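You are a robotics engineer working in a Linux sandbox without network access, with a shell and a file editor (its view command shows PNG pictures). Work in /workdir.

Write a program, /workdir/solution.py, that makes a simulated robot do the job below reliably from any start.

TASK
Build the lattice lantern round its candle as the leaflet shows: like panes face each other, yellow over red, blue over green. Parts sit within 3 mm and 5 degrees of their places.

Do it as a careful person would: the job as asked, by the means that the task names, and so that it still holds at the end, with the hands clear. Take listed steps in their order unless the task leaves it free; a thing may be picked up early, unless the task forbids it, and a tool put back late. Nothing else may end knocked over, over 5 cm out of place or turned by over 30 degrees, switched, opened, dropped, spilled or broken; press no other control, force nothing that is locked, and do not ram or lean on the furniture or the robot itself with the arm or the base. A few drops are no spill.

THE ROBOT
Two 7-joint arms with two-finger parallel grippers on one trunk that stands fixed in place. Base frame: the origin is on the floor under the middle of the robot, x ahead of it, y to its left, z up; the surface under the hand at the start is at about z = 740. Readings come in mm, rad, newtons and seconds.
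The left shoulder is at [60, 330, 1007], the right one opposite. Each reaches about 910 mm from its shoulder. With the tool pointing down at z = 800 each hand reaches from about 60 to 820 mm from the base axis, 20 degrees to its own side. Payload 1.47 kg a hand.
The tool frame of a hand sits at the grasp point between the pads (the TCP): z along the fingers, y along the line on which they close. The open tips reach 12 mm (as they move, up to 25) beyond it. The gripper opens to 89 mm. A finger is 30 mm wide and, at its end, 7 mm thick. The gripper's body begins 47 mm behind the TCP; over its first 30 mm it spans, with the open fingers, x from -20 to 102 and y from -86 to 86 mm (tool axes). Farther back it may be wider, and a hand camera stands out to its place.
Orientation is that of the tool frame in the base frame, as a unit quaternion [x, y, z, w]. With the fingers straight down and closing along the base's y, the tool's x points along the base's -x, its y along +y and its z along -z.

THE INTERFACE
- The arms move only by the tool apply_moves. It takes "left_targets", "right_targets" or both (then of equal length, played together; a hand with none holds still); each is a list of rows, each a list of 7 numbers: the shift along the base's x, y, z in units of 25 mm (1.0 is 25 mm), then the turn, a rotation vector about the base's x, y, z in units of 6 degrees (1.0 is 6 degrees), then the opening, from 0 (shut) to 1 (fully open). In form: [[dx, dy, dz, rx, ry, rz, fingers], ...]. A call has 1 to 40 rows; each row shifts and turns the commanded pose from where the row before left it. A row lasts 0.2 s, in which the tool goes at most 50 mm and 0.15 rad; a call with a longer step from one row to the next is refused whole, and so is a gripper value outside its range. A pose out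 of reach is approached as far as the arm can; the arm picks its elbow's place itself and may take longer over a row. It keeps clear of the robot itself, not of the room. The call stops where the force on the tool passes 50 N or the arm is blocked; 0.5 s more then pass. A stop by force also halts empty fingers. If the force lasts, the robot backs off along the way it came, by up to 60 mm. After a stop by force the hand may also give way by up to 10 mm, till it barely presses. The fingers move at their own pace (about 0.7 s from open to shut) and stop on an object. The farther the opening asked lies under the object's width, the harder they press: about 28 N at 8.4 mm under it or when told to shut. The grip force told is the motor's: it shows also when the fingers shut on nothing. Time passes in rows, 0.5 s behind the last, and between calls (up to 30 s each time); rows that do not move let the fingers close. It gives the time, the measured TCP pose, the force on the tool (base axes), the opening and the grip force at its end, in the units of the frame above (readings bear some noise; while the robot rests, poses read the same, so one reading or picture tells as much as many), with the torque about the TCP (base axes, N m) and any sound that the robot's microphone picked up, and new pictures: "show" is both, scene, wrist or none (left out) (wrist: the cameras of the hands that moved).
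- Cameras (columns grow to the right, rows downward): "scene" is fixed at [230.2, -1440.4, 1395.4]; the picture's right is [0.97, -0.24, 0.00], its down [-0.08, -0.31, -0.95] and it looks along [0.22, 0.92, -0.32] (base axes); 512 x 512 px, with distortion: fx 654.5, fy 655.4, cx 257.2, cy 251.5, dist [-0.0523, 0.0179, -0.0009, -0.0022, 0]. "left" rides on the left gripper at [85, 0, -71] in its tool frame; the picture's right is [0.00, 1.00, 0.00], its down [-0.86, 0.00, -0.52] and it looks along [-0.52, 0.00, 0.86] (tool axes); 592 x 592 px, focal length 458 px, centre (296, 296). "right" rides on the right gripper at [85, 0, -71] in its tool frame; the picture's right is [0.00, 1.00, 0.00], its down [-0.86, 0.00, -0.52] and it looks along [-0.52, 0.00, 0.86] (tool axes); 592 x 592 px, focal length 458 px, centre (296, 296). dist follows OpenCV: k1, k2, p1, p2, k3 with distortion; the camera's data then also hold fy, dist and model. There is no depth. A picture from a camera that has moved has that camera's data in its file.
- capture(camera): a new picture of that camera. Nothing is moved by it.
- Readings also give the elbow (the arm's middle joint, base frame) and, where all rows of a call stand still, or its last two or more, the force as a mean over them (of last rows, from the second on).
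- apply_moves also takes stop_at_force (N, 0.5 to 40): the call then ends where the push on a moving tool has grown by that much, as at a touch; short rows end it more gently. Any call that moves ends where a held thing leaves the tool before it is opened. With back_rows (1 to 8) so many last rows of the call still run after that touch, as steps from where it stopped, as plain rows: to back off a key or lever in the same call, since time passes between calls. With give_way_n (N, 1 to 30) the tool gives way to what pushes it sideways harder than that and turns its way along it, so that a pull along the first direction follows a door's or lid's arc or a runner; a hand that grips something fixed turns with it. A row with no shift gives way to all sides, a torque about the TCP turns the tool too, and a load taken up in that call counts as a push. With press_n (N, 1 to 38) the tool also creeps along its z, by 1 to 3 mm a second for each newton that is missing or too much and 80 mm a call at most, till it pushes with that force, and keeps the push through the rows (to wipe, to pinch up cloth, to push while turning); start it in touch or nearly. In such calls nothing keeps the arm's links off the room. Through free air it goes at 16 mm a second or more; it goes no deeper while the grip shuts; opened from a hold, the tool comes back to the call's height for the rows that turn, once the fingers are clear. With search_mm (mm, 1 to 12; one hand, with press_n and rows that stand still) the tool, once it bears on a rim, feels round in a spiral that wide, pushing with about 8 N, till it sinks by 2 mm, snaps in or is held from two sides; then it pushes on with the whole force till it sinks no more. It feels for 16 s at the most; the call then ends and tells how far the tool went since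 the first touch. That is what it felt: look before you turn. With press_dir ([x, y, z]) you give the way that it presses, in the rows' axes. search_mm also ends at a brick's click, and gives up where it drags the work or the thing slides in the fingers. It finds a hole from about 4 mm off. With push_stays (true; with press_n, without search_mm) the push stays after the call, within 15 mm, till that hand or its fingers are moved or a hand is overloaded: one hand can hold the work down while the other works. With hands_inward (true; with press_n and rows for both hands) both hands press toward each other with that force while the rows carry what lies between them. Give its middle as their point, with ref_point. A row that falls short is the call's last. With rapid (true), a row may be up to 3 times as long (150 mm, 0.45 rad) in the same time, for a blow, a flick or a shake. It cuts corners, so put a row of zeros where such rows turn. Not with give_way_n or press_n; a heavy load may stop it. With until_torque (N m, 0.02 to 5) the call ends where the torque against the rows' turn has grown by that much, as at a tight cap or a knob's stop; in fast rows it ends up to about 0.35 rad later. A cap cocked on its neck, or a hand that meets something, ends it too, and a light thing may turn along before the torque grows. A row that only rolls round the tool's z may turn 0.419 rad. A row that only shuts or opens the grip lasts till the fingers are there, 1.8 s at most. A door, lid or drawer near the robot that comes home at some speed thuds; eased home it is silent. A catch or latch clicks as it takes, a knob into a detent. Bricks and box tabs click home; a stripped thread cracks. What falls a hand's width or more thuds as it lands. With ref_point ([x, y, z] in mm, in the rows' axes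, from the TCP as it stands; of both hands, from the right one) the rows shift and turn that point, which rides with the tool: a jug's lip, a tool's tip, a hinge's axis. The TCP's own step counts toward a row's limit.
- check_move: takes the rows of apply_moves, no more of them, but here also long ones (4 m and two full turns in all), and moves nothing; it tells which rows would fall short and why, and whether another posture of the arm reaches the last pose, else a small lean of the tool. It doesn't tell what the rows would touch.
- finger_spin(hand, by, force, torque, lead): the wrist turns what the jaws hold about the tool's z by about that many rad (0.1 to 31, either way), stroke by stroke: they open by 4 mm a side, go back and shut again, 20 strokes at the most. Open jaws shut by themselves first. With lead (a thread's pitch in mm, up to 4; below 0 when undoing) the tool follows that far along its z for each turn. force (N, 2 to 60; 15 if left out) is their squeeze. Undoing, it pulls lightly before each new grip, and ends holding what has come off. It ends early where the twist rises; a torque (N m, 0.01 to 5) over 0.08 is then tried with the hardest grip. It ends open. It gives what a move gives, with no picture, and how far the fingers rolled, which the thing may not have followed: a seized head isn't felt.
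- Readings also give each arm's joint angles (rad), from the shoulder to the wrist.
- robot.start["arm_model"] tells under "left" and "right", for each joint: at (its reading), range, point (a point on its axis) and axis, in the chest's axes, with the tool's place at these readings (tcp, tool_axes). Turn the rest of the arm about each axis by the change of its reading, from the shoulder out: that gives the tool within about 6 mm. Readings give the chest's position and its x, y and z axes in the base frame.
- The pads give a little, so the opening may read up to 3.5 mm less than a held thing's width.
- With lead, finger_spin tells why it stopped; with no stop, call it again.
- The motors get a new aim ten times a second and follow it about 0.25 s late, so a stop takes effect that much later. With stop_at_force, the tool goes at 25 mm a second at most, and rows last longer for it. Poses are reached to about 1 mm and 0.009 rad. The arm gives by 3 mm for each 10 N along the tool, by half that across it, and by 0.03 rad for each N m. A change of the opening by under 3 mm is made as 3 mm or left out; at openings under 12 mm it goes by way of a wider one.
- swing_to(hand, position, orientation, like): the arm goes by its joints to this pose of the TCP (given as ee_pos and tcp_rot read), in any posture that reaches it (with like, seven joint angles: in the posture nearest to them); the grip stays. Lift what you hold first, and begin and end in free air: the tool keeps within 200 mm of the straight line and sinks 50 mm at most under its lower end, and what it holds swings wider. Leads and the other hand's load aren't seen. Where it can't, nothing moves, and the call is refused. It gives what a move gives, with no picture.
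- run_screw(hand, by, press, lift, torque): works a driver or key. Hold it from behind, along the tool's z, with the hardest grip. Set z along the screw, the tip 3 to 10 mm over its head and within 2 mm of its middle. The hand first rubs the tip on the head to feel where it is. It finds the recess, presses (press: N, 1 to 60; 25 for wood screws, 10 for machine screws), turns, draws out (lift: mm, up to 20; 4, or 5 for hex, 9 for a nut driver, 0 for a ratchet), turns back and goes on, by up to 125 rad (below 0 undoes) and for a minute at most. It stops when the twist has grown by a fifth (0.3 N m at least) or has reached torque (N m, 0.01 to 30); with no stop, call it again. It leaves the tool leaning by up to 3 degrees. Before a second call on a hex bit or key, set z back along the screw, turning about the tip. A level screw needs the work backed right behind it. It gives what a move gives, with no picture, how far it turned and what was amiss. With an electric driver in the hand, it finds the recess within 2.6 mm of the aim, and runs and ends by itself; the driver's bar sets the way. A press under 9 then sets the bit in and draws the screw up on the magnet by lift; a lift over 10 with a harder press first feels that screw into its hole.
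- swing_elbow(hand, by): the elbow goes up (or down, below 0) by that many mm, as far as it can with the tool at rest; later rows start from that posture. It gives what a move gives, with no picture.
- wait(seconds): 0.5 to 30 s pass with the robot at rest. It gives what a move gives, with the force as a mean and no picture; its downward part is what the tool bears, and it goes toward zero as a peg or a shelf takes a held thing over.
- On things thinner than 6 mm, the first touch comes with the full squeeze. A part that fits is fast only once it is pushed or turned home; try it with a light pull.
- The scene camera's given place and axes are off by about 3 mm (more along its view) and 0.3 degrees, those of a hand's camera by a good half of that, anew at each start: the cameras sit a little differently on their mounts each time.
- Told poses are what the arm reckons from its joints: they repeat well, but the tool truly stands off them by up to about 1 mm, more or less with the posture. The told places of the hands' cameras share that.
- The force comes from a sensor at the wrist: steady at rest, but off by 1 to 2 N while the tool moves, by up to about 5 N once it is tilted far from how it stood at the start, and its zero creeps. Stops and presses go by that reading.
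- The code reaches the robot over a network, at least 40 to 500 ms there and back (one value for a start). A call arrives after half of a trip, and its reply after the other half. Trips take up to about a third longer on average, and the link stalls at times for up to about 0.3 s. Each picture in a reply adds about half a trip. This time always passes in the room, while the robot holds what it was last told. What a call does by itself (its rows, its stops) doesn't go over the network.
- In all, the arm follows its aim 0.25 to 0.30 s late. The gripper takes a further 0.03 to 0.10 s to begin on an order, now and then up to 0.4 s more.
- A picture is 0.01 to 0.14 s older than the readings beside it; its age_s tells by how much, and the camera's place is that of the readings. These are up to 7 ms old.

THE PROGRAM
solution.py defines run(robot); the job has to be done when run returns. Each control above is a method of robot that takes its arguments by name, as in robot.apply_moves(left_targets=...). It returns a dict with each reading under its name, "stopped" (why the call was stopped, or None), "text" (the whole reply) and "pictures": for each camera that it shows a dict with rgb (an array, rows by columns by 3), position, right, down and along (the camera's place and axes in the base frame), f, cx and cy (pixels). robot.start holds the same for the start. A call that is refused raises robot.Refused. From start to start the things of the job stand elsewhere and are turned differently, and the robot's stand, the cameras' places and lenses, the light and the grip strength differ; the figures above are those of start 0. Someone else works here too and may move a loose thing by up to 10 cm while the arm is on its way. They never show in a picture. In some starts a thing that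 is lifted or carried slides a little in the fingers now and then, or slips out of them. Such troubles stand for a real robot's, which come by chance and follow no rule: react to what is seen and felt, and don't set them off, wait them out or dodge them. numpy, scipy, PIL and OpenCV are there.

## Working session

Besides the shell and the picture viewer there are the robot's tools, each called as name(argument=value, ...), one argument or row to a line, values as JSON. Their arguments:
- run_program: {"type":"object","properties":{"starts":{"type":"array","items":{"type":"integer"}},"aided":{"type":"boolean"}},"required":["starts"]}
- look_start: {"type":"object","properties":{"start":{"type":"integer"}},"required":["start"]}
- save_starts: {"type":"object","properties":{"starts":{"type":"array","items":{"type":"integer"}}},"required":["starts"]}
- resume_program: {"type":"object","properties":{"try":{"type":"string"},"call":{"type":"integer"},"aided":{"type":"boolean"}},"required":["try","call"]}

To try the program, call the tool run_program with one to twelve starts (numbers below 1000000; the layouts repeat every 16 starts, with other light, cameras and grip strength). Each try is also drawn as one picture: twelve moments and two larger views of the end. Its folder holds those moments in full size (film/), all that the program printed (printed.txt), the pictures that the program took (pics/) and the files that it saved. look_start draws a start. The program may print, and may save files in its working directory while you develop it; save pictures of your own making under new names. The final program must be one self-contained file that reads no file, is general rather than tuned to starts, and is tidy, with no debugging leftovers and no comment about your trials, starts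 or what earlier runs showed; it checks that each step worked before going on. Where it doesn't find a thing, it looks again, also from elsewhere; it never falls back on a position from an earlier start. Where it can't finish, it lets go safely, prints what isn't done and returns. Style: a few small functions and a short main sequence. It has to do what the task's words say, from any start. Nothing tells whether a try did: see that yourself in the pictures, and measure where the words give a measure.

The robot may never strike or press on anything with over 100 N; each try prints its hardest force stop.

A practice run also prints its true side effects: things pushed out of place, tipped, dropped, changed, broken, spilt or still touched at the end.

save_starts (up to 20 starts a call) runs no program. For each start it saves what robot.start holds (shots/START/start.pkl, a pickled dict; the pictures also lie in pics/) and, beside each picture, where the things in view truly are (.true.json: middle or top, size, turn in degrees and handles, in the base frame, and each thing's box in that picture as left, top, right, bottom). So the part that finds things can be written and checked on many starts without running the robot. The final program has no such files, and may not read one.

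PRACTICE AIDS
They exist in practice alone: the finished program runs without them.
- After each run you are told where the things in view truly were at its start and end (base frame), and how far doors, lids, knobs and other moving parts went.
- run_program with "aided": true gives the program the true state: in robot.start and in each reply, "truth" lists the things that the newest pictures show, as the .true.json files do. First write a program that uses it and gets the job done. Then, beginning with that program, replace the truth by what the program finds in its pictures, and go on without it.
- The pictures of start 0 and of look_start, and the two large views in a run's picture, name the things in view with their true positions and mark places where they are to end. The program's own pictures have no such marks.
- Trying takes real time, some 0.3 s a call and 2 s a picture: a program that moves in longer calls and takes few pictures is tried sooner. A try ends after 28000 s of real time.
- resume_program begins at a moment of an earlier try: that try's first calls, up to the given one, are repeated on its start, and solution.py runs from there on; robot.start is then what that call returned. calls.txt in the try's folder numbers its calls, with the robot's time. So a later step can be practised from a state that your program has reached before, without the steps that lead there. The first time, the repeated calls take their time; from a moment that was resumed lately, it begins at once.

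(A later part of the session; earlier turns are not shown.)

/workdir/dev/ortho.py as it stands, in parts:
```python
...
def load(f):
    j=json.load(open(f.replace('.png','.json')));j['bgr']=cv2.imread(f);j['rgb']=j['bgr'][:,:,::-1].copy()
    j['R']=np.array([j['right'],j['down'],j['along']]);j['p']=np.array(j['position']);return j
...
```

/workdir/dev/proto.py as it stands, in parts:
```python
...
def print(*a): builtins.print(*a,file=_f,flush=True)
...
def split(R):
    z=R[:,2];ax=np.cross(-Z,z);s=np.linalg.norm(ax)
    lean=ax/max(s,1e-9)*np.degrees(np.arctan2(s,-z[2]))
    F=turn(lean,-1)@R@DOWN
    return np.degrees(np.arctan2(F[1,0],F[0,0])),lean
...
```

View /workdir/pics/a.jpg

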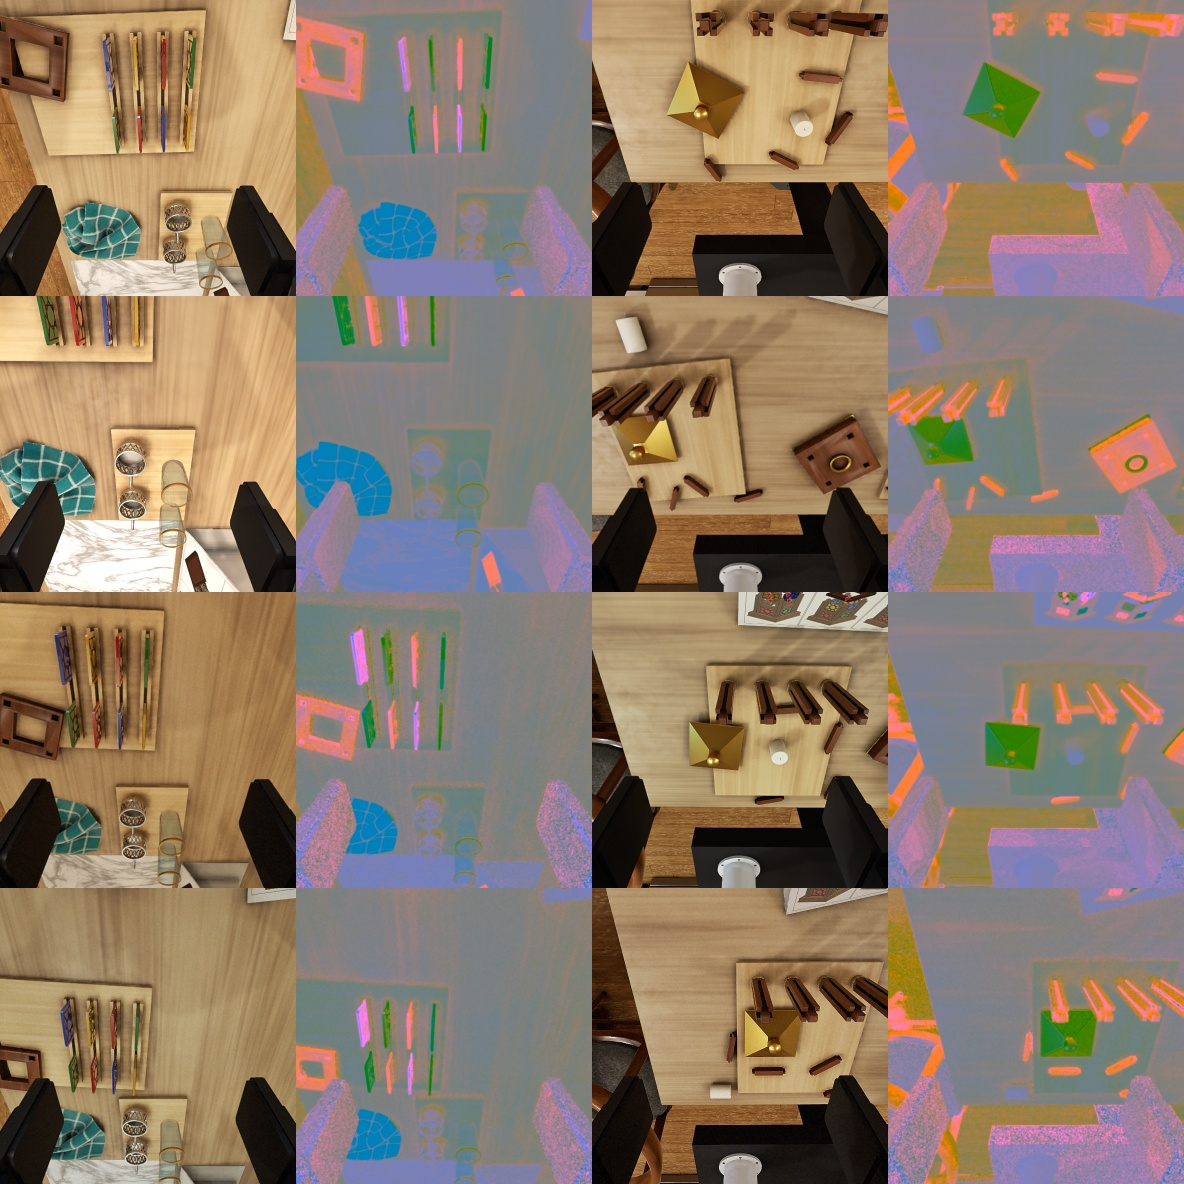

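```bash
cd /workdir/dev; cat > p1_shapes.py <<'E'
"""Builds the lattice lantern round its candle, in the order of the leaflet.

Things are found by their colours in the hand cameras' pictures and measured by
fitting their edges. Lengths are in mm and angles in degrees; a pose is a 4 x 4
matrix in the robot's base frame.
"""
import itertools
from dataclasses import dataclass
from functools import lru_cache

import cv2
import numpy as np
from scipy.spatial import ConvexHull
from scipy.spatial.transform import Rotation

X, Y, Z = np.eye(3)


# ------------------------------------------------------------------ geometry

def shift(*offset):
    pose = np.eye(4)
    pose[:3, 3] = np.ravel(offset)
    return pose


def turn(axis, degrees=1.0):
    pose = np.eye(4)
    pose[:3, :3] = cv2.Rodrigues(np.radians(np.asarray(axis, float) * degrees))[0]
    return pose


def inv(pose):
    return np.linalg.inv(pose)


def pos(pose):
    return pose[:3, 3].copy()


def carry(pose, points):
    return points @ pose[:3, :3].T + pose[:3, 3]


def rotvec(pose):
    return Rotation.from_matrix(pose[:3, :3]).as_rotvec(degrees=True)


def length(vectors):
    return np.linalg.norm(vectors, axis=-1)


def unit(vectors):
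    return vectors / np.maximum(length(vectors), 1e-9)[..., None]


def heading(vector):
    return np.degrees(np.arctan2(vector[1], vector[0]))


def angle(a, b):
    return np.degrees(np.arccos(np.clip(unit(a) @ unit(b), -1, 1)))


def wrap(degrees, period=360):
    return (degrees + period / 2) % period - period / 2


def nudge(x):
    """The pose given by a shift x[:3] and a rotation vector x[3:6]."""
    pose = turn(x[3:6])
    pose[:3, 3] = x[:3]
    return pose


def about(frame, change):
    """A change that is given in a frame, as seen from the base frame."""
    return frame @ change @ inv(frame)


def difference(a, b):
    """How far two poses lie apart, in mm and in degrees."""
    return length(pos(a) - pos(b)), length(rotvec(inv(a) @ b))


class Boxes:
    """Oriented boxes, each with a middle, three axes (rows) and half sizes."""

    def __init__(self, middles=(), axes=(), halves=()):
        self.middles = np.reshape(middles, (-1, 3))
        self.axes = np.reshape(axes, (-1, 3, 3))
        self.halves = np.reshape(halves, (-1, 3))

    @staticmethod
    def around(*pieces):
        low = np.array([p.min(0) for p in pieces])
        high = np.array([p.max(0) for p in pieces])
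        return Boxes((low + high) / 2, [np.eye(3)] * len(pieces), (high - low) / 2)

    def at(self, pose):
        return Boxes(carry(pose, self.middles), self.axes @ pose[:3, :3].T, self.halves)

    def __add__(self, other):
        return Boxes(np.vstack([self.middles, other.middles]), np.vstack([self.axes, other.axes]),
                     np.vstack([self.halves, other.halves]))

    def gap(self, other):
        """The least clearance to other boxes; below 0 where they overlap."""
        if not len(self.middles) or not len(other.middles):
            return np.inf
        a, b = np.broadcast_arrays(self.axes[:, None], other.axes[None])
        crossed = np.cross(a[..., None, :], b[..., None, :, :]).reshape(*a.shape[:2], 9, 3)
        ways = unit(np.concatenate([a, b, crossed + 1e-6], 2)).swapaxes(2, 3)
        apart = np.abs((self.middles[:, None] - other.middles)[:, :, None] @ ways)
        apart -= self.halves[:, None, None] @ np.abs(a @ ways)
        apart -= other.halves[None, :, None] @ np.abs(b @ ways)
        return apart.max(3).min()

    def hide(self, points, eye, margin=0.0):
        """Which points the boxes hide from an eye."""
        origin = np.einsum("bij,bj->bi", self.axes, eye - self.middles)[..., None]
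        rays = self.axes @ (points - eye).T + 1e-9
        half = (self.halves + margin)[..., None] * np.sign(rays)
        enter, leave = ((-half - origin) / rays).max(1), ((half - origin) / rays).min(1)
        return ((enter < leave) & (enter < 1) & (enter > 0)).any(0)


# -------------------------------------------------------------------- shapes

def box(x, y, z):
    """Corners of a box; a single number stands for a span from minus to plus."""
    spans = [(-s, s) if np.isscalar(s) else s for s in (x, y, z)]
    return np.array(list(itertools.product(*spans)), float)


def hull(*pieces):
    return np.vstack(pieces)


def round_piece(*profile, sides=24):
    """Corners of a turned piece, from pairs of radius and height."""
    turns = np.arange(sides) * 2 * np.pi / sides
    return np.array([[r * np.cos(t), r * np.sin(t), z] for r, z in profile for t in turns])


def fourfold(piece):
    return [carry(turn(Z, 90 * k), piece).round(6) for k in range(4)]


class Shape:
    """A rigid thing made of convex pieces, with points along its edges.

    Marks are further pieces whose edges show but which hide nothing. Bulk is a
    rougher outline, for keeping clear of the thing.
    """

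    def __init__(self, *pieces, marks=(), bulk=None):
        hulls = [ConvexHull(p) for p in pieces]
        planes = [np.unique(h.equations.round(5), axis=0) for h in hulls]
        self.planes = np.vstack(planes)
        self.firsts = np.cumsum([0] + [len(p) for p in planes[:-1]])
        self.corners = np.vstack(pieces)
        self.bulk = Boxes.around(*(bulk or [self.corners]))
        edges = np.vstack([self.edge_points(h) for h in hulls])
        edges = np.vstack([edges[self.exposed(edges)]] + [self.mark_points(m) for m in marks])
        self.points, self.tangents, self.face_a, self.face_b = edges.swapaxes(0, 1)
        self.sharp = (self.face_a * self.face_b).sum(1) < 0.85
        cloud = np.random.default_rng(0).uniform(self.corners.min(0), self.corners.max(0), (3000, 3))
        self.filling = cloud[self.contains(cloud, 0.7)][:150]

    @staticmethod
    def spread(start, end, face_a, face_b):
        size = length(end - start)
        count = int(1.6 * np.sqrt(size) - 1)
        return [[start + (end - start) * (k + 0.5) / count, (end - start) / size, face_a, face_b]
                for k in range(count)]

    def edge_points(self, convex):
        normals, found = convex.equations[:, :3], []
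        for i, k in np.ndindex(convex.neighbors.shape):
            j = convex.neighbors[i, k]
            if j > i and normals[i] @ normals[j] < 0.9999:
                ends = convex.points[np.delete(convex.simplices[i], k)]
                found += self.spread(*ends, normals[i], normals[j])
        return np.array(found)

    def mark_points(self, loop):
        found = []
        for start, end in zip(loop, np.roll(loop, 1, 0)):
            outward = unit((start + end) / 2 - loop.mean(0))
            found += self.spread(start, end, Z, unit(Z - outward))
        return np.array(found)

    def exposed(self, edges):
        """Which edge points have both of their faces in the open."""
        points, _, a, b = edges.swapaxes(0, 1)
        cosine = (a * b).sum(1, keepdims=True)
        return ~(self.contains(points + 0.05 * a + 0.2 * unit(a * cosine - b))
                 | self.contains(points + 0.05 * b + 0.2 * unit(b * cosine - a)))

    def contains(self, points, depth=0.0):
        heights = points @ self.planes[:, :3].T + self.planes[:, 3]
        return (np.maximum.reduceat(heights, self.firsts, 1) < -depth).any(1)

    def hit(self, points, ways):
        """Which rays, from these points along these ways, meet the shape."""
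        slopes = ways @ self.planes[:, :3].T + 1e-9
        reach = -(points @ self.planes[:, :3].T + self.planes[:, 3] + 0.02) / slopes
        enter = np.maximum.reduceat(np.where(slopes < 0, reach, 0), self.firsts, 1)
        leave = np.minimum.reduceat(np.where(slopes > 0, reach, np.inf), self.firsts, 1)
        return (np.maximum(enter, 0) < leave).any(1)


E
cat > p2_fit.py <<'E'
# ------------------------------------------------------------------ pictures

def ramp(values, low, high):
    return np.clip((values - low) / (high - low), 0, 1)


def tints(rgb):
    """Red and blue against green, and the brightness, all as logarithms."""
    red, green, blue = cv2.split(np.log(cv2.GaussianBlur(np.float32(rgb), (0, 0), 0.7) + 8))
    return np.dstack([red - green, blue - green, green])


# How much a pixel looks like each material, from its tints less those of the table.
COLOURS = {
    "wood": lambda r, b, v: ramp(r + b / 2, 0.06, 0.14) * ramp(r, 0.0, 0.1) * ramp(r, 0.95, 0.7),
    "red": lambda r, b, v: ramp(r + b / 2, 0.45, 0.7) * ramp(r, 0.3, 0.5),
    "green": lambda r, b, v: ramp(r, -0.2, -0.35) * ramp(b, 0.25, 0.1),
    "blue": lambda r, b, v: ramp(b, 0.42, 0.6) * ramp(v, -2.0, -1.6),
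    "yellow": lambda r, b, v: ramp(r + b / 2, -0.08, -0.16) * ramp(b, -0.1, -0.3) * ramp(r, -0.35, -0.2),
    "white": lambda r, b, v: ramp(b - r, 0.15, 0.28) * ramp(b, 0.6, 0.45) * ramp(r, -0.5, -0.35) * ramp(v, -0.7, -0.35),
    "black": lambda r, b, v: ramp(v, -0.6, -1.2),
    "birch": lambda r, b, v: ramp(r + b / 2, -0.01, -0.045) * ramp(r + b / 2, -0.2, -0.12),
}


class View:
    """A picture from a hand's camera, with the tool's pose and the hands in it."""

    def __init__(self, picture, camera, hands):
        self.rgb = np.asarray(picture["rgb"], np.uint8)
        self.camera = camera
        self.tool = camera_pose(picture) @ inv(camera.told_mount)
        self.focal = picture["f"]
        self.centre = np.array([picture["cx"], picture["cy"]]) - 0.5
        self.hands = hands
        self.smooth = cv2.GaussianBlur(np.float32(self.rgb), (0, 0), 0.6)
        self.masks = {}

    @property
    def pose(self):
        return self.tool @ self.camera.mount

    def mask(self, colour):
        if colour not in self.masks:
            self.masks[colour] = np.float32(COLOURS[colour](*cv2.split(tints(self.rgb) - self.camera.table_tint)))
        return self.masks[colour]

    def pixels(self, seen):
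        """Pixels of points that are given in the camera's frame."""
        return seen[..., :2] / np.maximum(seen[..., 2:], 1e-3) * self.focal + self.centre

    def project(self, points):
        return self.pixels(carry(inv(self.pose), points))

    def shows(self, points, blockers):
        pixels = self.project(points)
        shown = ((pixels > 3) & (pixels < np.array(self.rgb.shape[1::-1]) - 4)).all(1)
        shown[shown] = ~blockers.hide(points[shown], pos(self.pose), 0.3)
        return shown


def camera_pose(picture):
    pose = shift(picture["position"])
    pose[:3, :3] = Rotation.from_matrix(np.transpose([picture[k] for k in ("right", "down", "along")])).as_matrix()
    return pose


def sample(image, pixels):
    pixels = np.float32(np.clip(pixels, -1, 2000))
    return cv2.remap(image, pixels[..., 0], pixels[..., 1], cv2.INTER_LINEAR, borderMode=cv2.BORDER_REPLICATE)


# ------------------------------------------------------------- fitting edges

class Trace:
    """The edges that a picture shows near those which a shape should have there."""

    def __init__(self, view, shape, colour, seen, blockers, radius):
        self.view = view
        self.points, self.normals, self.outline = self.visible_edges(shape, seen, blockers)
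        self.origins = view.pixels(carry(seen, self.points))
        self.offsets = self.strengths = np.zeros((0, 1))
        if len(self.points):
            self.search(colour, radius)

    def visible_edges(self, shape, seen, blockers):
        eye = pos(inv(seen))
        sight = unit(eye - shape.points)
        facing = np.array([(shape.face_a * sight).sum(1), (shape.face_b * sight).sum(1)])
        contour = facing[0] * facing[1] <= 0
        keep = np.flatnonzero(contour | (shape.sharp & (facing.min(0) > 0.1)))
        keep = keep[~shape.hit(shape.points[keep], sight[keep])]
        keep = keep[self.view.shows(carry(self.view.pose @ seen, shape.points[keep]), blockers)]
        points, sight, tangents = shape.points[keep], sight[keep], shape.tangents[keep]
        outward = unit(np.cross(sight, tangents))
        outward *= np.where((outward * (shape.face_a + shape.face_b)[keep]).sum(1) < 0, -1, 1)[:, None]
        outline = contour[keep] & ~shape.hit(points + 0.3 * outward + 200 * sight, -sight)
        here, along, beside = (self.view.pixels(carry(seen, points + way)) for way in (0, tangents, outward))
        normals = unit(along - here) @ [[0, 1], [-1, 0]]
        return points, normals * np.sign((normals * (beside - here)).sum(1))[:, None], outline

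    def search(self, colour, radius):
        """Finds the steps in colour across each edge; on the outline, those that leave the material count most."""
        steps = np.arange(-radius - 3, radius + 3.1, 0.5)
        lines = self.origins[:, None] + steps[:, None] * self.normals[:, None]
        sideways = (self.normals @ [[0, 1], [-1, 0]])[:, None]
        profile = sum(sample(self.view.smooth, lines + k * sideways) for k in (-1.5, 0, 1.5)) / 3
        slope = length(np.roll(profile, -1, 1) - np.roll(profile, 1, 1))
        before, after = np.roll(slope, 1, 1), np.roll(slope, -1, 1)
        offsets = steps + 0.25 * (after - before) / np.maximum(2 * slope - before - after, 1e-6)
        strengths = slope ** 2 / (slope ** 2 + 7 ** 2) * ((slope > before) & (slope >= after))
        mask = sample(self.view.mask(colour), lines)
        leaving = sum(np.roll(mask, k, 1) - np.roll(mask, -k, 1) for k in (2, 4, 6)) / 3
        leaving = np.maximum(leaving, 0) * slope / cv2.dilate(slope + 1e-6, np.ones((1, 13)))
        strengths *= 0.25 + 0.75 * self.outline[:, None] * leaving
        best = 6 + np.argsort(-strengths[:, 6:-6], 1)[:, :4]
        self.offsets, self.strengths = (np.take_along_axis(a, best, 1) for a in (offsets, strengths))

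    def across(self, seen):
        return ((self.view.pixels(carry(seen, self.points)) - self.origins) * self.normals).sum(1)

    def match(self, seen, width):
        """For each point, the way to the likeliest edge in pixels, and its weight."""
        errors = self.offsets - self.across(seen)[:, None]
        weights = self.strengths * np.exp(-0.5 * np.minimum((errors / width) ** 2, 50))
        best = np.arange(len(errors)), weights.argmax(1)
        return np.clip(errors[best], -50, 50), weights[best]


def align(sights, leeway, radii):
    """The parameters with which shapes lie best on their edges in the pictures.

    A sight is a view, a shape, its colour, what may hide it, and a function from the
    parameters to the shape's pose in the camera's frame. Leeway tells how far each
    parameter is likely to lie from 0.
    """
    leeway = np.asarray(leeway, float)
    x, probes = np.zeros(len(leeway)), 0.01 * np.eye(len(leeway))
    for radius in radii:
        traces = []
        for view, shape, colour, blockers, seen in sights:
            trace = Trace(view, shape, colour, seen(x), blockers, radius)
            traces.append((trace, seen, np.array([trace.across(seen(x + p)) for p in probes]) / 0.01))
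        for width in radius * np.array([0.6, 0.5, 0.4, 0.3, 0.3]):
            normal, pull = np.diag(leeway ** -2), -x / leeway ** 2
            for trace, seen, slopes in traces:
                errors, weights = trace.match(seen(x), width)
                weighted = slopes * weights * np.where(trace.outline, 1, min(1, 3 / radius)) / (1 + width ** 2)
                normal, pull = normal + weighted @ slopes.T, pull + weighted @ errors
            x = x + np.linalg.solve(normal, pull)
    return x


def fit(views, shape, colour, pose, leeway, blockers, radii=(10, 6, 3, 2), frame=None):
    """Refines a pose. Leeway is given along and about the axes of frame."""
    frame = shift(pos(pose)) if frame is None else frame
    tail = inv(frame) @ pose
    sights = [(view, shape, colour, blockers + view.hands,
               lambda x, head=inv(view.pose) @ frame: head @ nudge(x) @ tail) for view in views]
    return frame @ nudge(align(sights, leeway, radii)) @ tail


def agreement(views, shape, colour, pose, blockers):
    """How well the pictures show the shape at this pose: its edges and its colour, each from 0 to 1."""
    edges, filling = [np.zeros(4)], [np.zeros(4)]
    inside = carry(pose, shape.filling)
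    for view in views:
        seen, hiding = inv(view.pose) @ pose, blockers + view.hands
        trace = Trace(view, shape, colour, seen, hiding, 3)
        edges.append(trace.match(seen, 1.0)[1][trace.outline])
        filling.append(sample(view.mask(colour), view.project(inside)[None])[0][view.shows(inside, hiding)])
    return np.sqrt(np.concatenate(edges)).mean(), np.concatenate(filling).mean()


E
cat > dims.py <<'E'
exec(open('p1_shapes.py').read());exec(open('p2_fit.py').read())
import pickle,glob,time
np.set_printoptions(suppress=True,precision=2,linewidth=200)
def tip(o): return np.interp(o,[0,20,40,55,70,80,89],[24.6,25.2,24.1,22,18.7,15.5,12])
def hand(o):
    t=tip(o);h=o/2
    P=[box(15,(h,h+7),(t-41,t)),box(8,(h+7,h+13),(t-41,t-9)),box(15,(h+2,h+22),(t-56,t-41)),box(15,(10,max(56,h+45)),(-70,t-56))]
    return Boxes.around(*P,*[p*[1,-1,1] for p in P])
class Cam: pass
def tool(r,s):
    T=shift(r[s+'_ee_pos']);T[:3,:3]=Rotation.from_quat(r[s+'_tcp_rot']).as_matrix();return T
def loadrun(f):
    L=pickle.load(open(f,'rb'));cams={}
    if isinstance(L[0],tuple): L=[dict(tag='x',side=s,pic=d['pictures'][s],truth=d.get('truth'),read=r) for d,r in L for s in d['pictures'] if s!='scene']
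    for e in L:
        s=e['side']
        if s not in cams:
            c=cams[s]=Cam();n=f.split('start')[1].split('/')[0];st=pickle.load(open(f'../shots/{n}/start.pkl','rb'))
            c.told_mount=c.mount=inv(tool(st,s))@camera_pose(st['pictures'][s])
        v=e['view']=View(e['pic'],cams[s],None);v.opening=e['read'][s+'_opening'];v.hands=hand(v.opening).at(v.tool)
    g=np.mgrid[450:720:8,-450:450:8,745:746].reshape(3,-1).T
    for s,c in cams.items():
        t=np.vstack([sample(tints(v.rgb),v.project(g)[None])[0][v.shows(g,v.hands)] for v in [e['view'] for e in L if e['side']==s][:5]])
        c.table_tint=np.median(t[t[:,2]>np.percentile(t[:,2],90)-.5],0)
    return L,cams
def base(w=64,bev=.7,h=24.5,bw=64,s=5.3,sd=1.5,p=40,rr=18.8,rh=9):
    sq=np.array([[1,1,0],[-1,1,0],[-1,-1,0],[1,-1,0]])*s+[p,p,-sd]
    return Shape(hull(box(w,w,(-h+bev,-bev)),box(w-bev,w-bev,(-h,0))),box(bw,bw,(-28,-h-.01)),round_piece((rr,0),(rr,rh)),marks=fourfold(sq))
def pads(o,w=15,t=6,c=2,z=0,g=0,l=41):
    P=hull(box(w,(o/2+g,o/2+t),(tip(o)+z-l,tip(o)+z-c)),box(w-c,(o/2+g,o/2+t),(0,tip(o)+z)))
    B=hull(box(8,(o/2+t,o/2+12),(tip(o)-60,tip(o)-14)),box(4,(o/2+t,o/2+12),(0,tip(o)-9)))
    return Shape(P,P*[1,-1,1],B,B*[1,-1,1])
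def draw(v,items,sc=1,crop=None):
    im=cv2.resize(v.rgb,None,fx=sc,fy=sc,interpolation=cv2.INTER_CUBIC);im=(255*(im/255)**.7).astype(np.uint8)
    for shape,colour,pose,bl in items:
        seen=inv(v.pose)@pose;t=Trace(v,shape,colour,seen,bl,3);w=t.match(seen,1.)[1]
        for p,o,k in zip(t.origins,t.outline,w): cv2.circle(im,tuple(((p+.5)*sc*16-8).astype(int)),12,((0,255,0) if o else (0,255,255)) if k>.12 else (255,0,255),-1,cv2.LINE_AA,4)
    return im[...,::-1]
def calib(views,B,P,b0):
    c=views[0].camera;M=c.mount;n=len(views)
    S=[]
    for i,v in enumerate(views):
        S.append((v,B,'wood',v.hands,lambda x,v=v,i=i: inv(shift(x[12+3*i:15+3*i])@v.tool@M@nudge(x[:6]))@b0@nudge(x[6:12])))
        if P: S.append((v,P,'black',Boxes(),lambda x: inv(M@nudge(x[:6]))))
    x=align(S,[2,2,2,.25,.25,.25,5,5,2,.15,.15,3]+[.15]*3*n,(12,8,5,3,2,2))
    c.mount=M@nudge(x[:6]);return x,b0@nudge(x[6:12])
def truth(e,name): return [shift(t['centre'])@turn(Z,t['yaw']) for t in e['truth'] if name in t['name']]
E
cat > t.py <<'E'
from dims import *
B=base();ims=[]
for f in sorted(glob.glob('../runs/010*/log.pkl'))[:5]:
    L,cams=loadrun(f)
    for s in cams:
        E=[e for e in L if e['side']==s and e['tag']=='cal'];V=[e['view'] for e in E]
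        t=time.time();x,b=calib(V,B,None,truth(E[0],'base')[0]@shift(0,0,10))
        print(f[12:19],s[0],x[:6],x[6:12],np.abs(x[12:]).max().round(2),np.round(agreement(V,B,'wood',b,Boxes()),2),round(time.time()-t,1))
        ims.append(draw(V[0],[(B,'wood',b,V[0].hands),(pads(V[0].opening),'black',V[0].tool,Boxes())],1.5))
cv2.imwrite('../pics/a.jpg',np.hstack([ims[1],ims[3]]))
E
python3 t.py
```

```text
start1/ r [ 1.06 -0.13 -3.17  0.15 -0.1   0.05] [-0.88  1.73 -2.89 -0.09  0.02  0.12] 0.14 [0.76 0.94] 0.1
start1/ l [-0.25 -1.99 -5.12 -0.16 -0.    0.04] [ 1.02  0.04 -3.35 -0.05  0.02 -0.06] 0.08 [0.74 0.92] 0.1
start11 r [-0.71 -0.66 -5.52  0.15  0.2  -0.03] [ 1.6  -0.07 -4.5   0.11 -0.08 -0.43] 0.14 [0.68 0.94] 0.1
start11 l [-0.45 -1.53 -4.   -0.05  0.11  0.12] [ 0.33  0.56 -2.58  0.02 -0.03 -0.44] 0.11 [0.8  0.93] 0.1
start2/ r [ 2.19 -2.72 -6.42 -0.22 -0.02 -0.03] [-0.61  1.09 -4.08 -0.03  0.06 -0.05] 0.08 [0.72 0.94] 0.1
start2/ l [-1.11  1.14 -1.68 -0.04  0.41  0.14] [ 0.47 -0.24 -4.44  0.02  0.17  0.02] 0.16 [0.69 0.93] 0.1
start3/ r [-1.55 -0.43 -6.22  0.11  0.11  0.07] [-0.26 -1.63 -5.1  -0.05 -0.04 -0.19] 0.11 [0.76 0.92] 0.1
start3/ l [ 0.31 -3.99 -8.45 -0.41  0.08  0.14] [-1.5   1.04 -4.38  0.09  0.07 -0.65] 0.1 [0.7  0.93] 0.1
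start4/ r [ 0.69 -2.12 -6.55 -0.17 -0.19 -0.06] [-0.44  0.44 -4.47  0.05 -0.04  0.28] 0.1 [0.76 0.92] 0.1
start4/ l [-0.21 -4.63 -7.07 -0.05  0.02  0.09] [ 0.62  0.29 -3.67  0.06 -0.05  0.28] 0.09 [0.72 0.92] 0.1
```

View /workdir/pics/a.jpg

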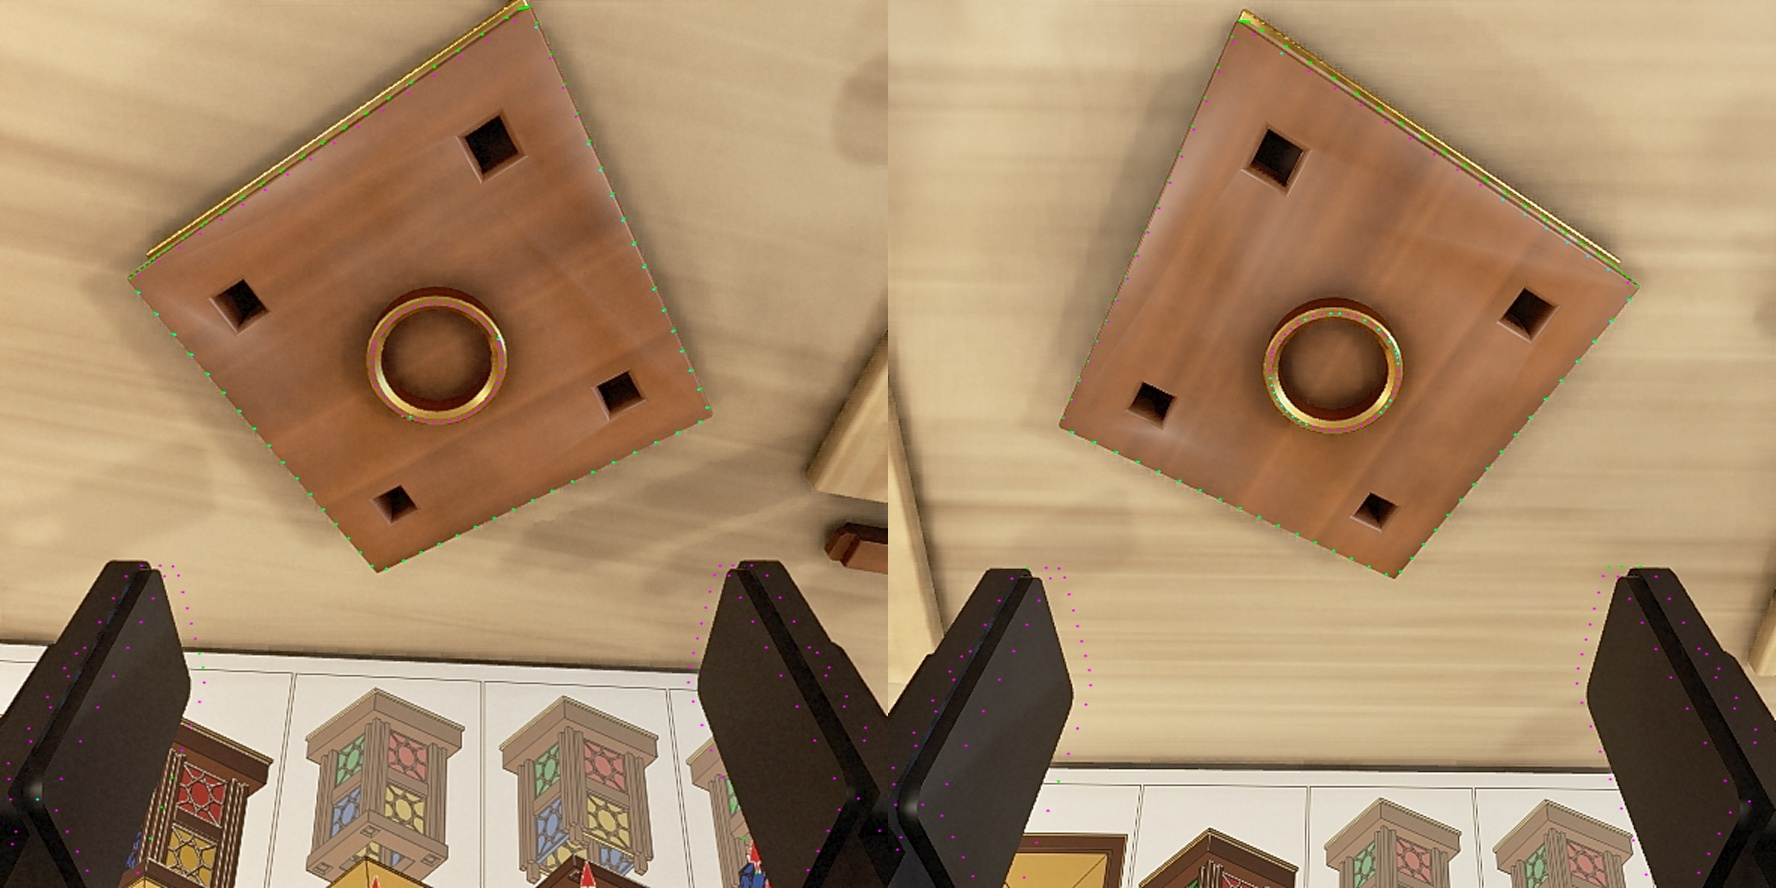

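```bash
cd /workdir; ls; ls dev; cat dev/p1_shapes.py
```

```text
all_truth.txt
dev
pics
runs
shots
solution.py
start0
dims.py
mont.py
ortho.py
p1_shapes.py
p2_fit.py
proto.py
t.py
xarm.py
xlib.py
"""Builds the lattice lantern round its candle, in the order of the leaflet.

Things are found by their colours in the hand cameras' pictures and measured by
fitting their edges. Lengths are in mm and angles in degrees; a pose is a 4 x 4
matrix in the robot's base frame.
"""
import itertools
from dataclasses import dataclass
from functools import lru_cache

import cv2
import numpy as np
from scipy.spatial import ConvexHull
from scipy.spatial.transform import Rotation

X, Y, Z = np.eye(3)


# ------------------------------------------------------------------ geometry

def shift(*offset):
    pose = np.eye(4)
    pose[:3, 3] = np.ravel(offset)
    return pose


def turn(axis, degrees=1.0):
    pose = np.eye(4)
    pose[:3, :3] = cv2.Rodrigues(np.radians(np.asarray(axis, float) * degrees))[0]
    return pose


def inv(pose):
    return np.linalg.inv(pose)


def pos(pose):
    return pose[:3, 3].copy()


def carry(pose, points):
    return points @ pose[:3, :3].T + pose[:3, 3]


def rotvec(pose):
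    return Rotation.from_matrix(pose[:3, :3]).as_rotvec(degrees=True)


def length(vectors):
    return np.linalg.norm(vectors, axis=-1)


def unit(vectors):
    return vectors / np.maximum(length(vectors), 1e-9)[..., None]


def heading(vector):
    return np.degrees(np.arctan2(vector[1], vector[0]))


def angle(a, b):
    return np.degrees(np.arccos(np.clip(unit(a) @ unit(b), -1, 1)))


def wrap(degrees, period=360):
    return (degrees + period / 2) % period - period / 2


def nudge(x):
    """The pose given by a shift x[:3] and a rotation vector x[3:6]."""
    pose = turn(x[3:6])
    pose[:3, 3] = x[:3]
    return pose


def about(frame, change):
    """A change that is given in a frame, as seen from the base frame."""
    return frame @ change @ inv(frame)


def difference(a, b):
    """How far two poses lie apart, in mm and in degrees."""
    return length(pos(a) - pos(b)), length(rotvec(inv(a) @ b))


class Boxes:
    """Oriented boxes, each with a middle, three axes (rows) and half sizes."""

    def __init__(self, middles=(), axes=(), halves=()):
        self.middles = np.reshape(middles, (-1, 3))
        self.axes = np.reshape(axes, (-1, 3, 3))
        self.halves = np.reshape(halves, (-1, 3))

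    @staticmethod
    def around(*pieces):
        low = np.array([p.min(0) for p in pieces])
        high = np.array([p.max(0) for p in pieces])
        return Boxes((low + high) / 2, [np.eye(3)] * len(pieces), (high - low) / 2)

    def at(self, pose):
        return Boxes(carry(pose, self.middles), self.axes @ pose[:3, :3].T, self.halves)

    def __add__(self, other):
        return Boxes(np.vstack([self.middles, other.middles]), np.vstack([self.axes, other.axes]),
                     np.vstack([self.halves, other.halves]))

    def gap(self, other):
        """The least clearance to other boxes; below 0 where they overlap."""
        if not len(self.middles) or not len(other.middles):
            return np.inf
        a, b = np.broadcast_arrays(self.axes[:, None], other.axes[None])
        crossed = np.cross(a[..., None, :], b[..., None, :, :]).reshape(*a.shape[:2], 9, 3)
        ways = unit(np.concatenate([a, b, crossed + 1e-6], 2)).swapaxes(2, 3)
        apart = np.abs((self.middles[:, None] - other.middles)[:, :, None] @ ways)
        apart -= self.halves[:, None, None] @ np.abs(a @ ways)
        apart -= other.halves[None, :, None] @ np.abs(b @ ways)
        return apart.max(3).min()

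    def hide(self, points, eye, margin=0.0):
        """Which points the boxes hide from an eye."""
        origin = np.einsum("bij,bj->bi", self.axes, eye - self.middles)[..., None]
        rays = self.axes @ (points - eye).T + 1e-9
        half = (self.halves + margin)[..., None] * np.sign(rays)
        enter, leave = ((-half - origin) / rays).max(1), ((half - origin) / rays).min(1)
        return ((enter < leave) & (enter < 1) & (enter > 0)).any(0)


# -------------------------------------------------------------------- shapes

def box(x, y, z):
    """Corners of a box; a single number stands for a span from minus to plus."""
    spans = [(-s, s) if np.isscalar(s) else s for s in (x, y, z)]
    return np.array(list(itertools.product(*spans)), float)


def hull(*pieces):
    return np.vstack(pieces)


def round_piece(*profile, sides=24):
    """Corners of a turned piece, from pairs of radius and height."""
    turns = np.arange(sides) * 2 * np.pi / sides
    return np.array([[r * np.cos(t), r * np.sin(t), z] for r, z in profile for t in turns])


def fourfold(piece):
    return [carry(turn(Z, 90 * k), piece).round(6) for k in range(4)]


class Shape:
    """A rigid thing made of convex pieces, with points along its edges.

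    Marks are further pieces whose edges show but which hide nothing. Bulk is a
    rougher outline, for keeping clear of the thing.
    """

    def __init__(self, *pieces, marks=(), bulk=None):
        hulls = [ConvexHull(p) for p in pieces]
        planes = [np.unique(h.equations.round(5), axis=0) for h in hulls]
        self.planes = np.vstack(planes)
        self.firsts = np.cumsum([0] + [len(p) for p in planes[:-1]])
        self.corners = np.vstack(pieces)
        self.bulk = Boxes.around(*(bulk or [self.corners]))
        edges = np.vstack([self.edge_points(h) for h in hulls])
        edges = np.vstack([edges[self.exposed(edges)]] + [self.mark_points(m) for m in marks])
        self.points, self.tangents, self.face_a, self.face_b = edges.swapaxes(0, 1)
        self.sharp = (self.face_a * self.face_b).sum(1) < 0.85
        cloud = np.random.default_rng(0).uniform(self.corners.min(0), self.corners.max(0), (3000, 3))
        self.filling = cloud[self.contains(cloud, 0.7)][:150]

    @staticmethod
    def spread(start, end, face_a, face_b):
        size = length(end - start)
        count = int(1.6 * np.sqrt(size) - 1)
        return [[start + (end - start) * (k + 0.5) / count, (end - start) / size, face_a, face_b]
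                for k in range(count)]

    def edge_points(self, convex):
        normals, found = convex.equations[:, :3], []
        for i, k in np.ndindex(convex.neighbors.shape):
            j = convex.neighbors[i, k]
            if j > i and normals[i] @ normals[j] < 0.9999:
                ends = convex.points[np.delete(convex.simplices[i], k)]
                found += self.spread(*ends, normals[i], normals[j])
        return np.array(found)

    def mark_points(self, loop):
        found = []
        for start, end in zip(loop, np.roll(loop, 1, 0)):
            outward = unit((start + end) / 2 - loop.mean(0))
            found += self.spread(start, end, Z, unit(Z - outward))
        return np.array(found)

    def exposed(self, edges):
        """Which edge points have both of their faces in the open."""
        points, _, a, b = edges.swapaxes(0, 1)
        cosine = (a * b).sum(1, keepdims=True)
        return ~(self.contains(points + 0.05 * a + 0.2 * unit(a * cosine - b))
                 | self.contains(points + 0.05 * b + 0.2 * unit(b * cosine - a)))

    def contains(self, points, depth=0.0):
        heights = points @ self.planes[:, :3].T + self.planes[:, 3]
        return (np.maximum.reduceat(heights, self.firsts, 1) < -depth).any(1)

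    def hit(self, points, ways):
        """Which rays, from these points along these ways, meet the shape."""
        slopes = ways @ self.planes[:, :3].T + 1e-9
        reach = -(points @ self.planes[:, :3].T + self.planes[:, 3] + 0.02) / slopes
        enter = np.maximum.reduceat(np.where(slopes < 0, reach, 0), self.firsts, 1)
        leave = np.minimum.reduceat(np.where(slopes > 0, reach, np.inf), self.firsts, 1)
        return (np.maximum(enter, 0) < leave).any(1)
```

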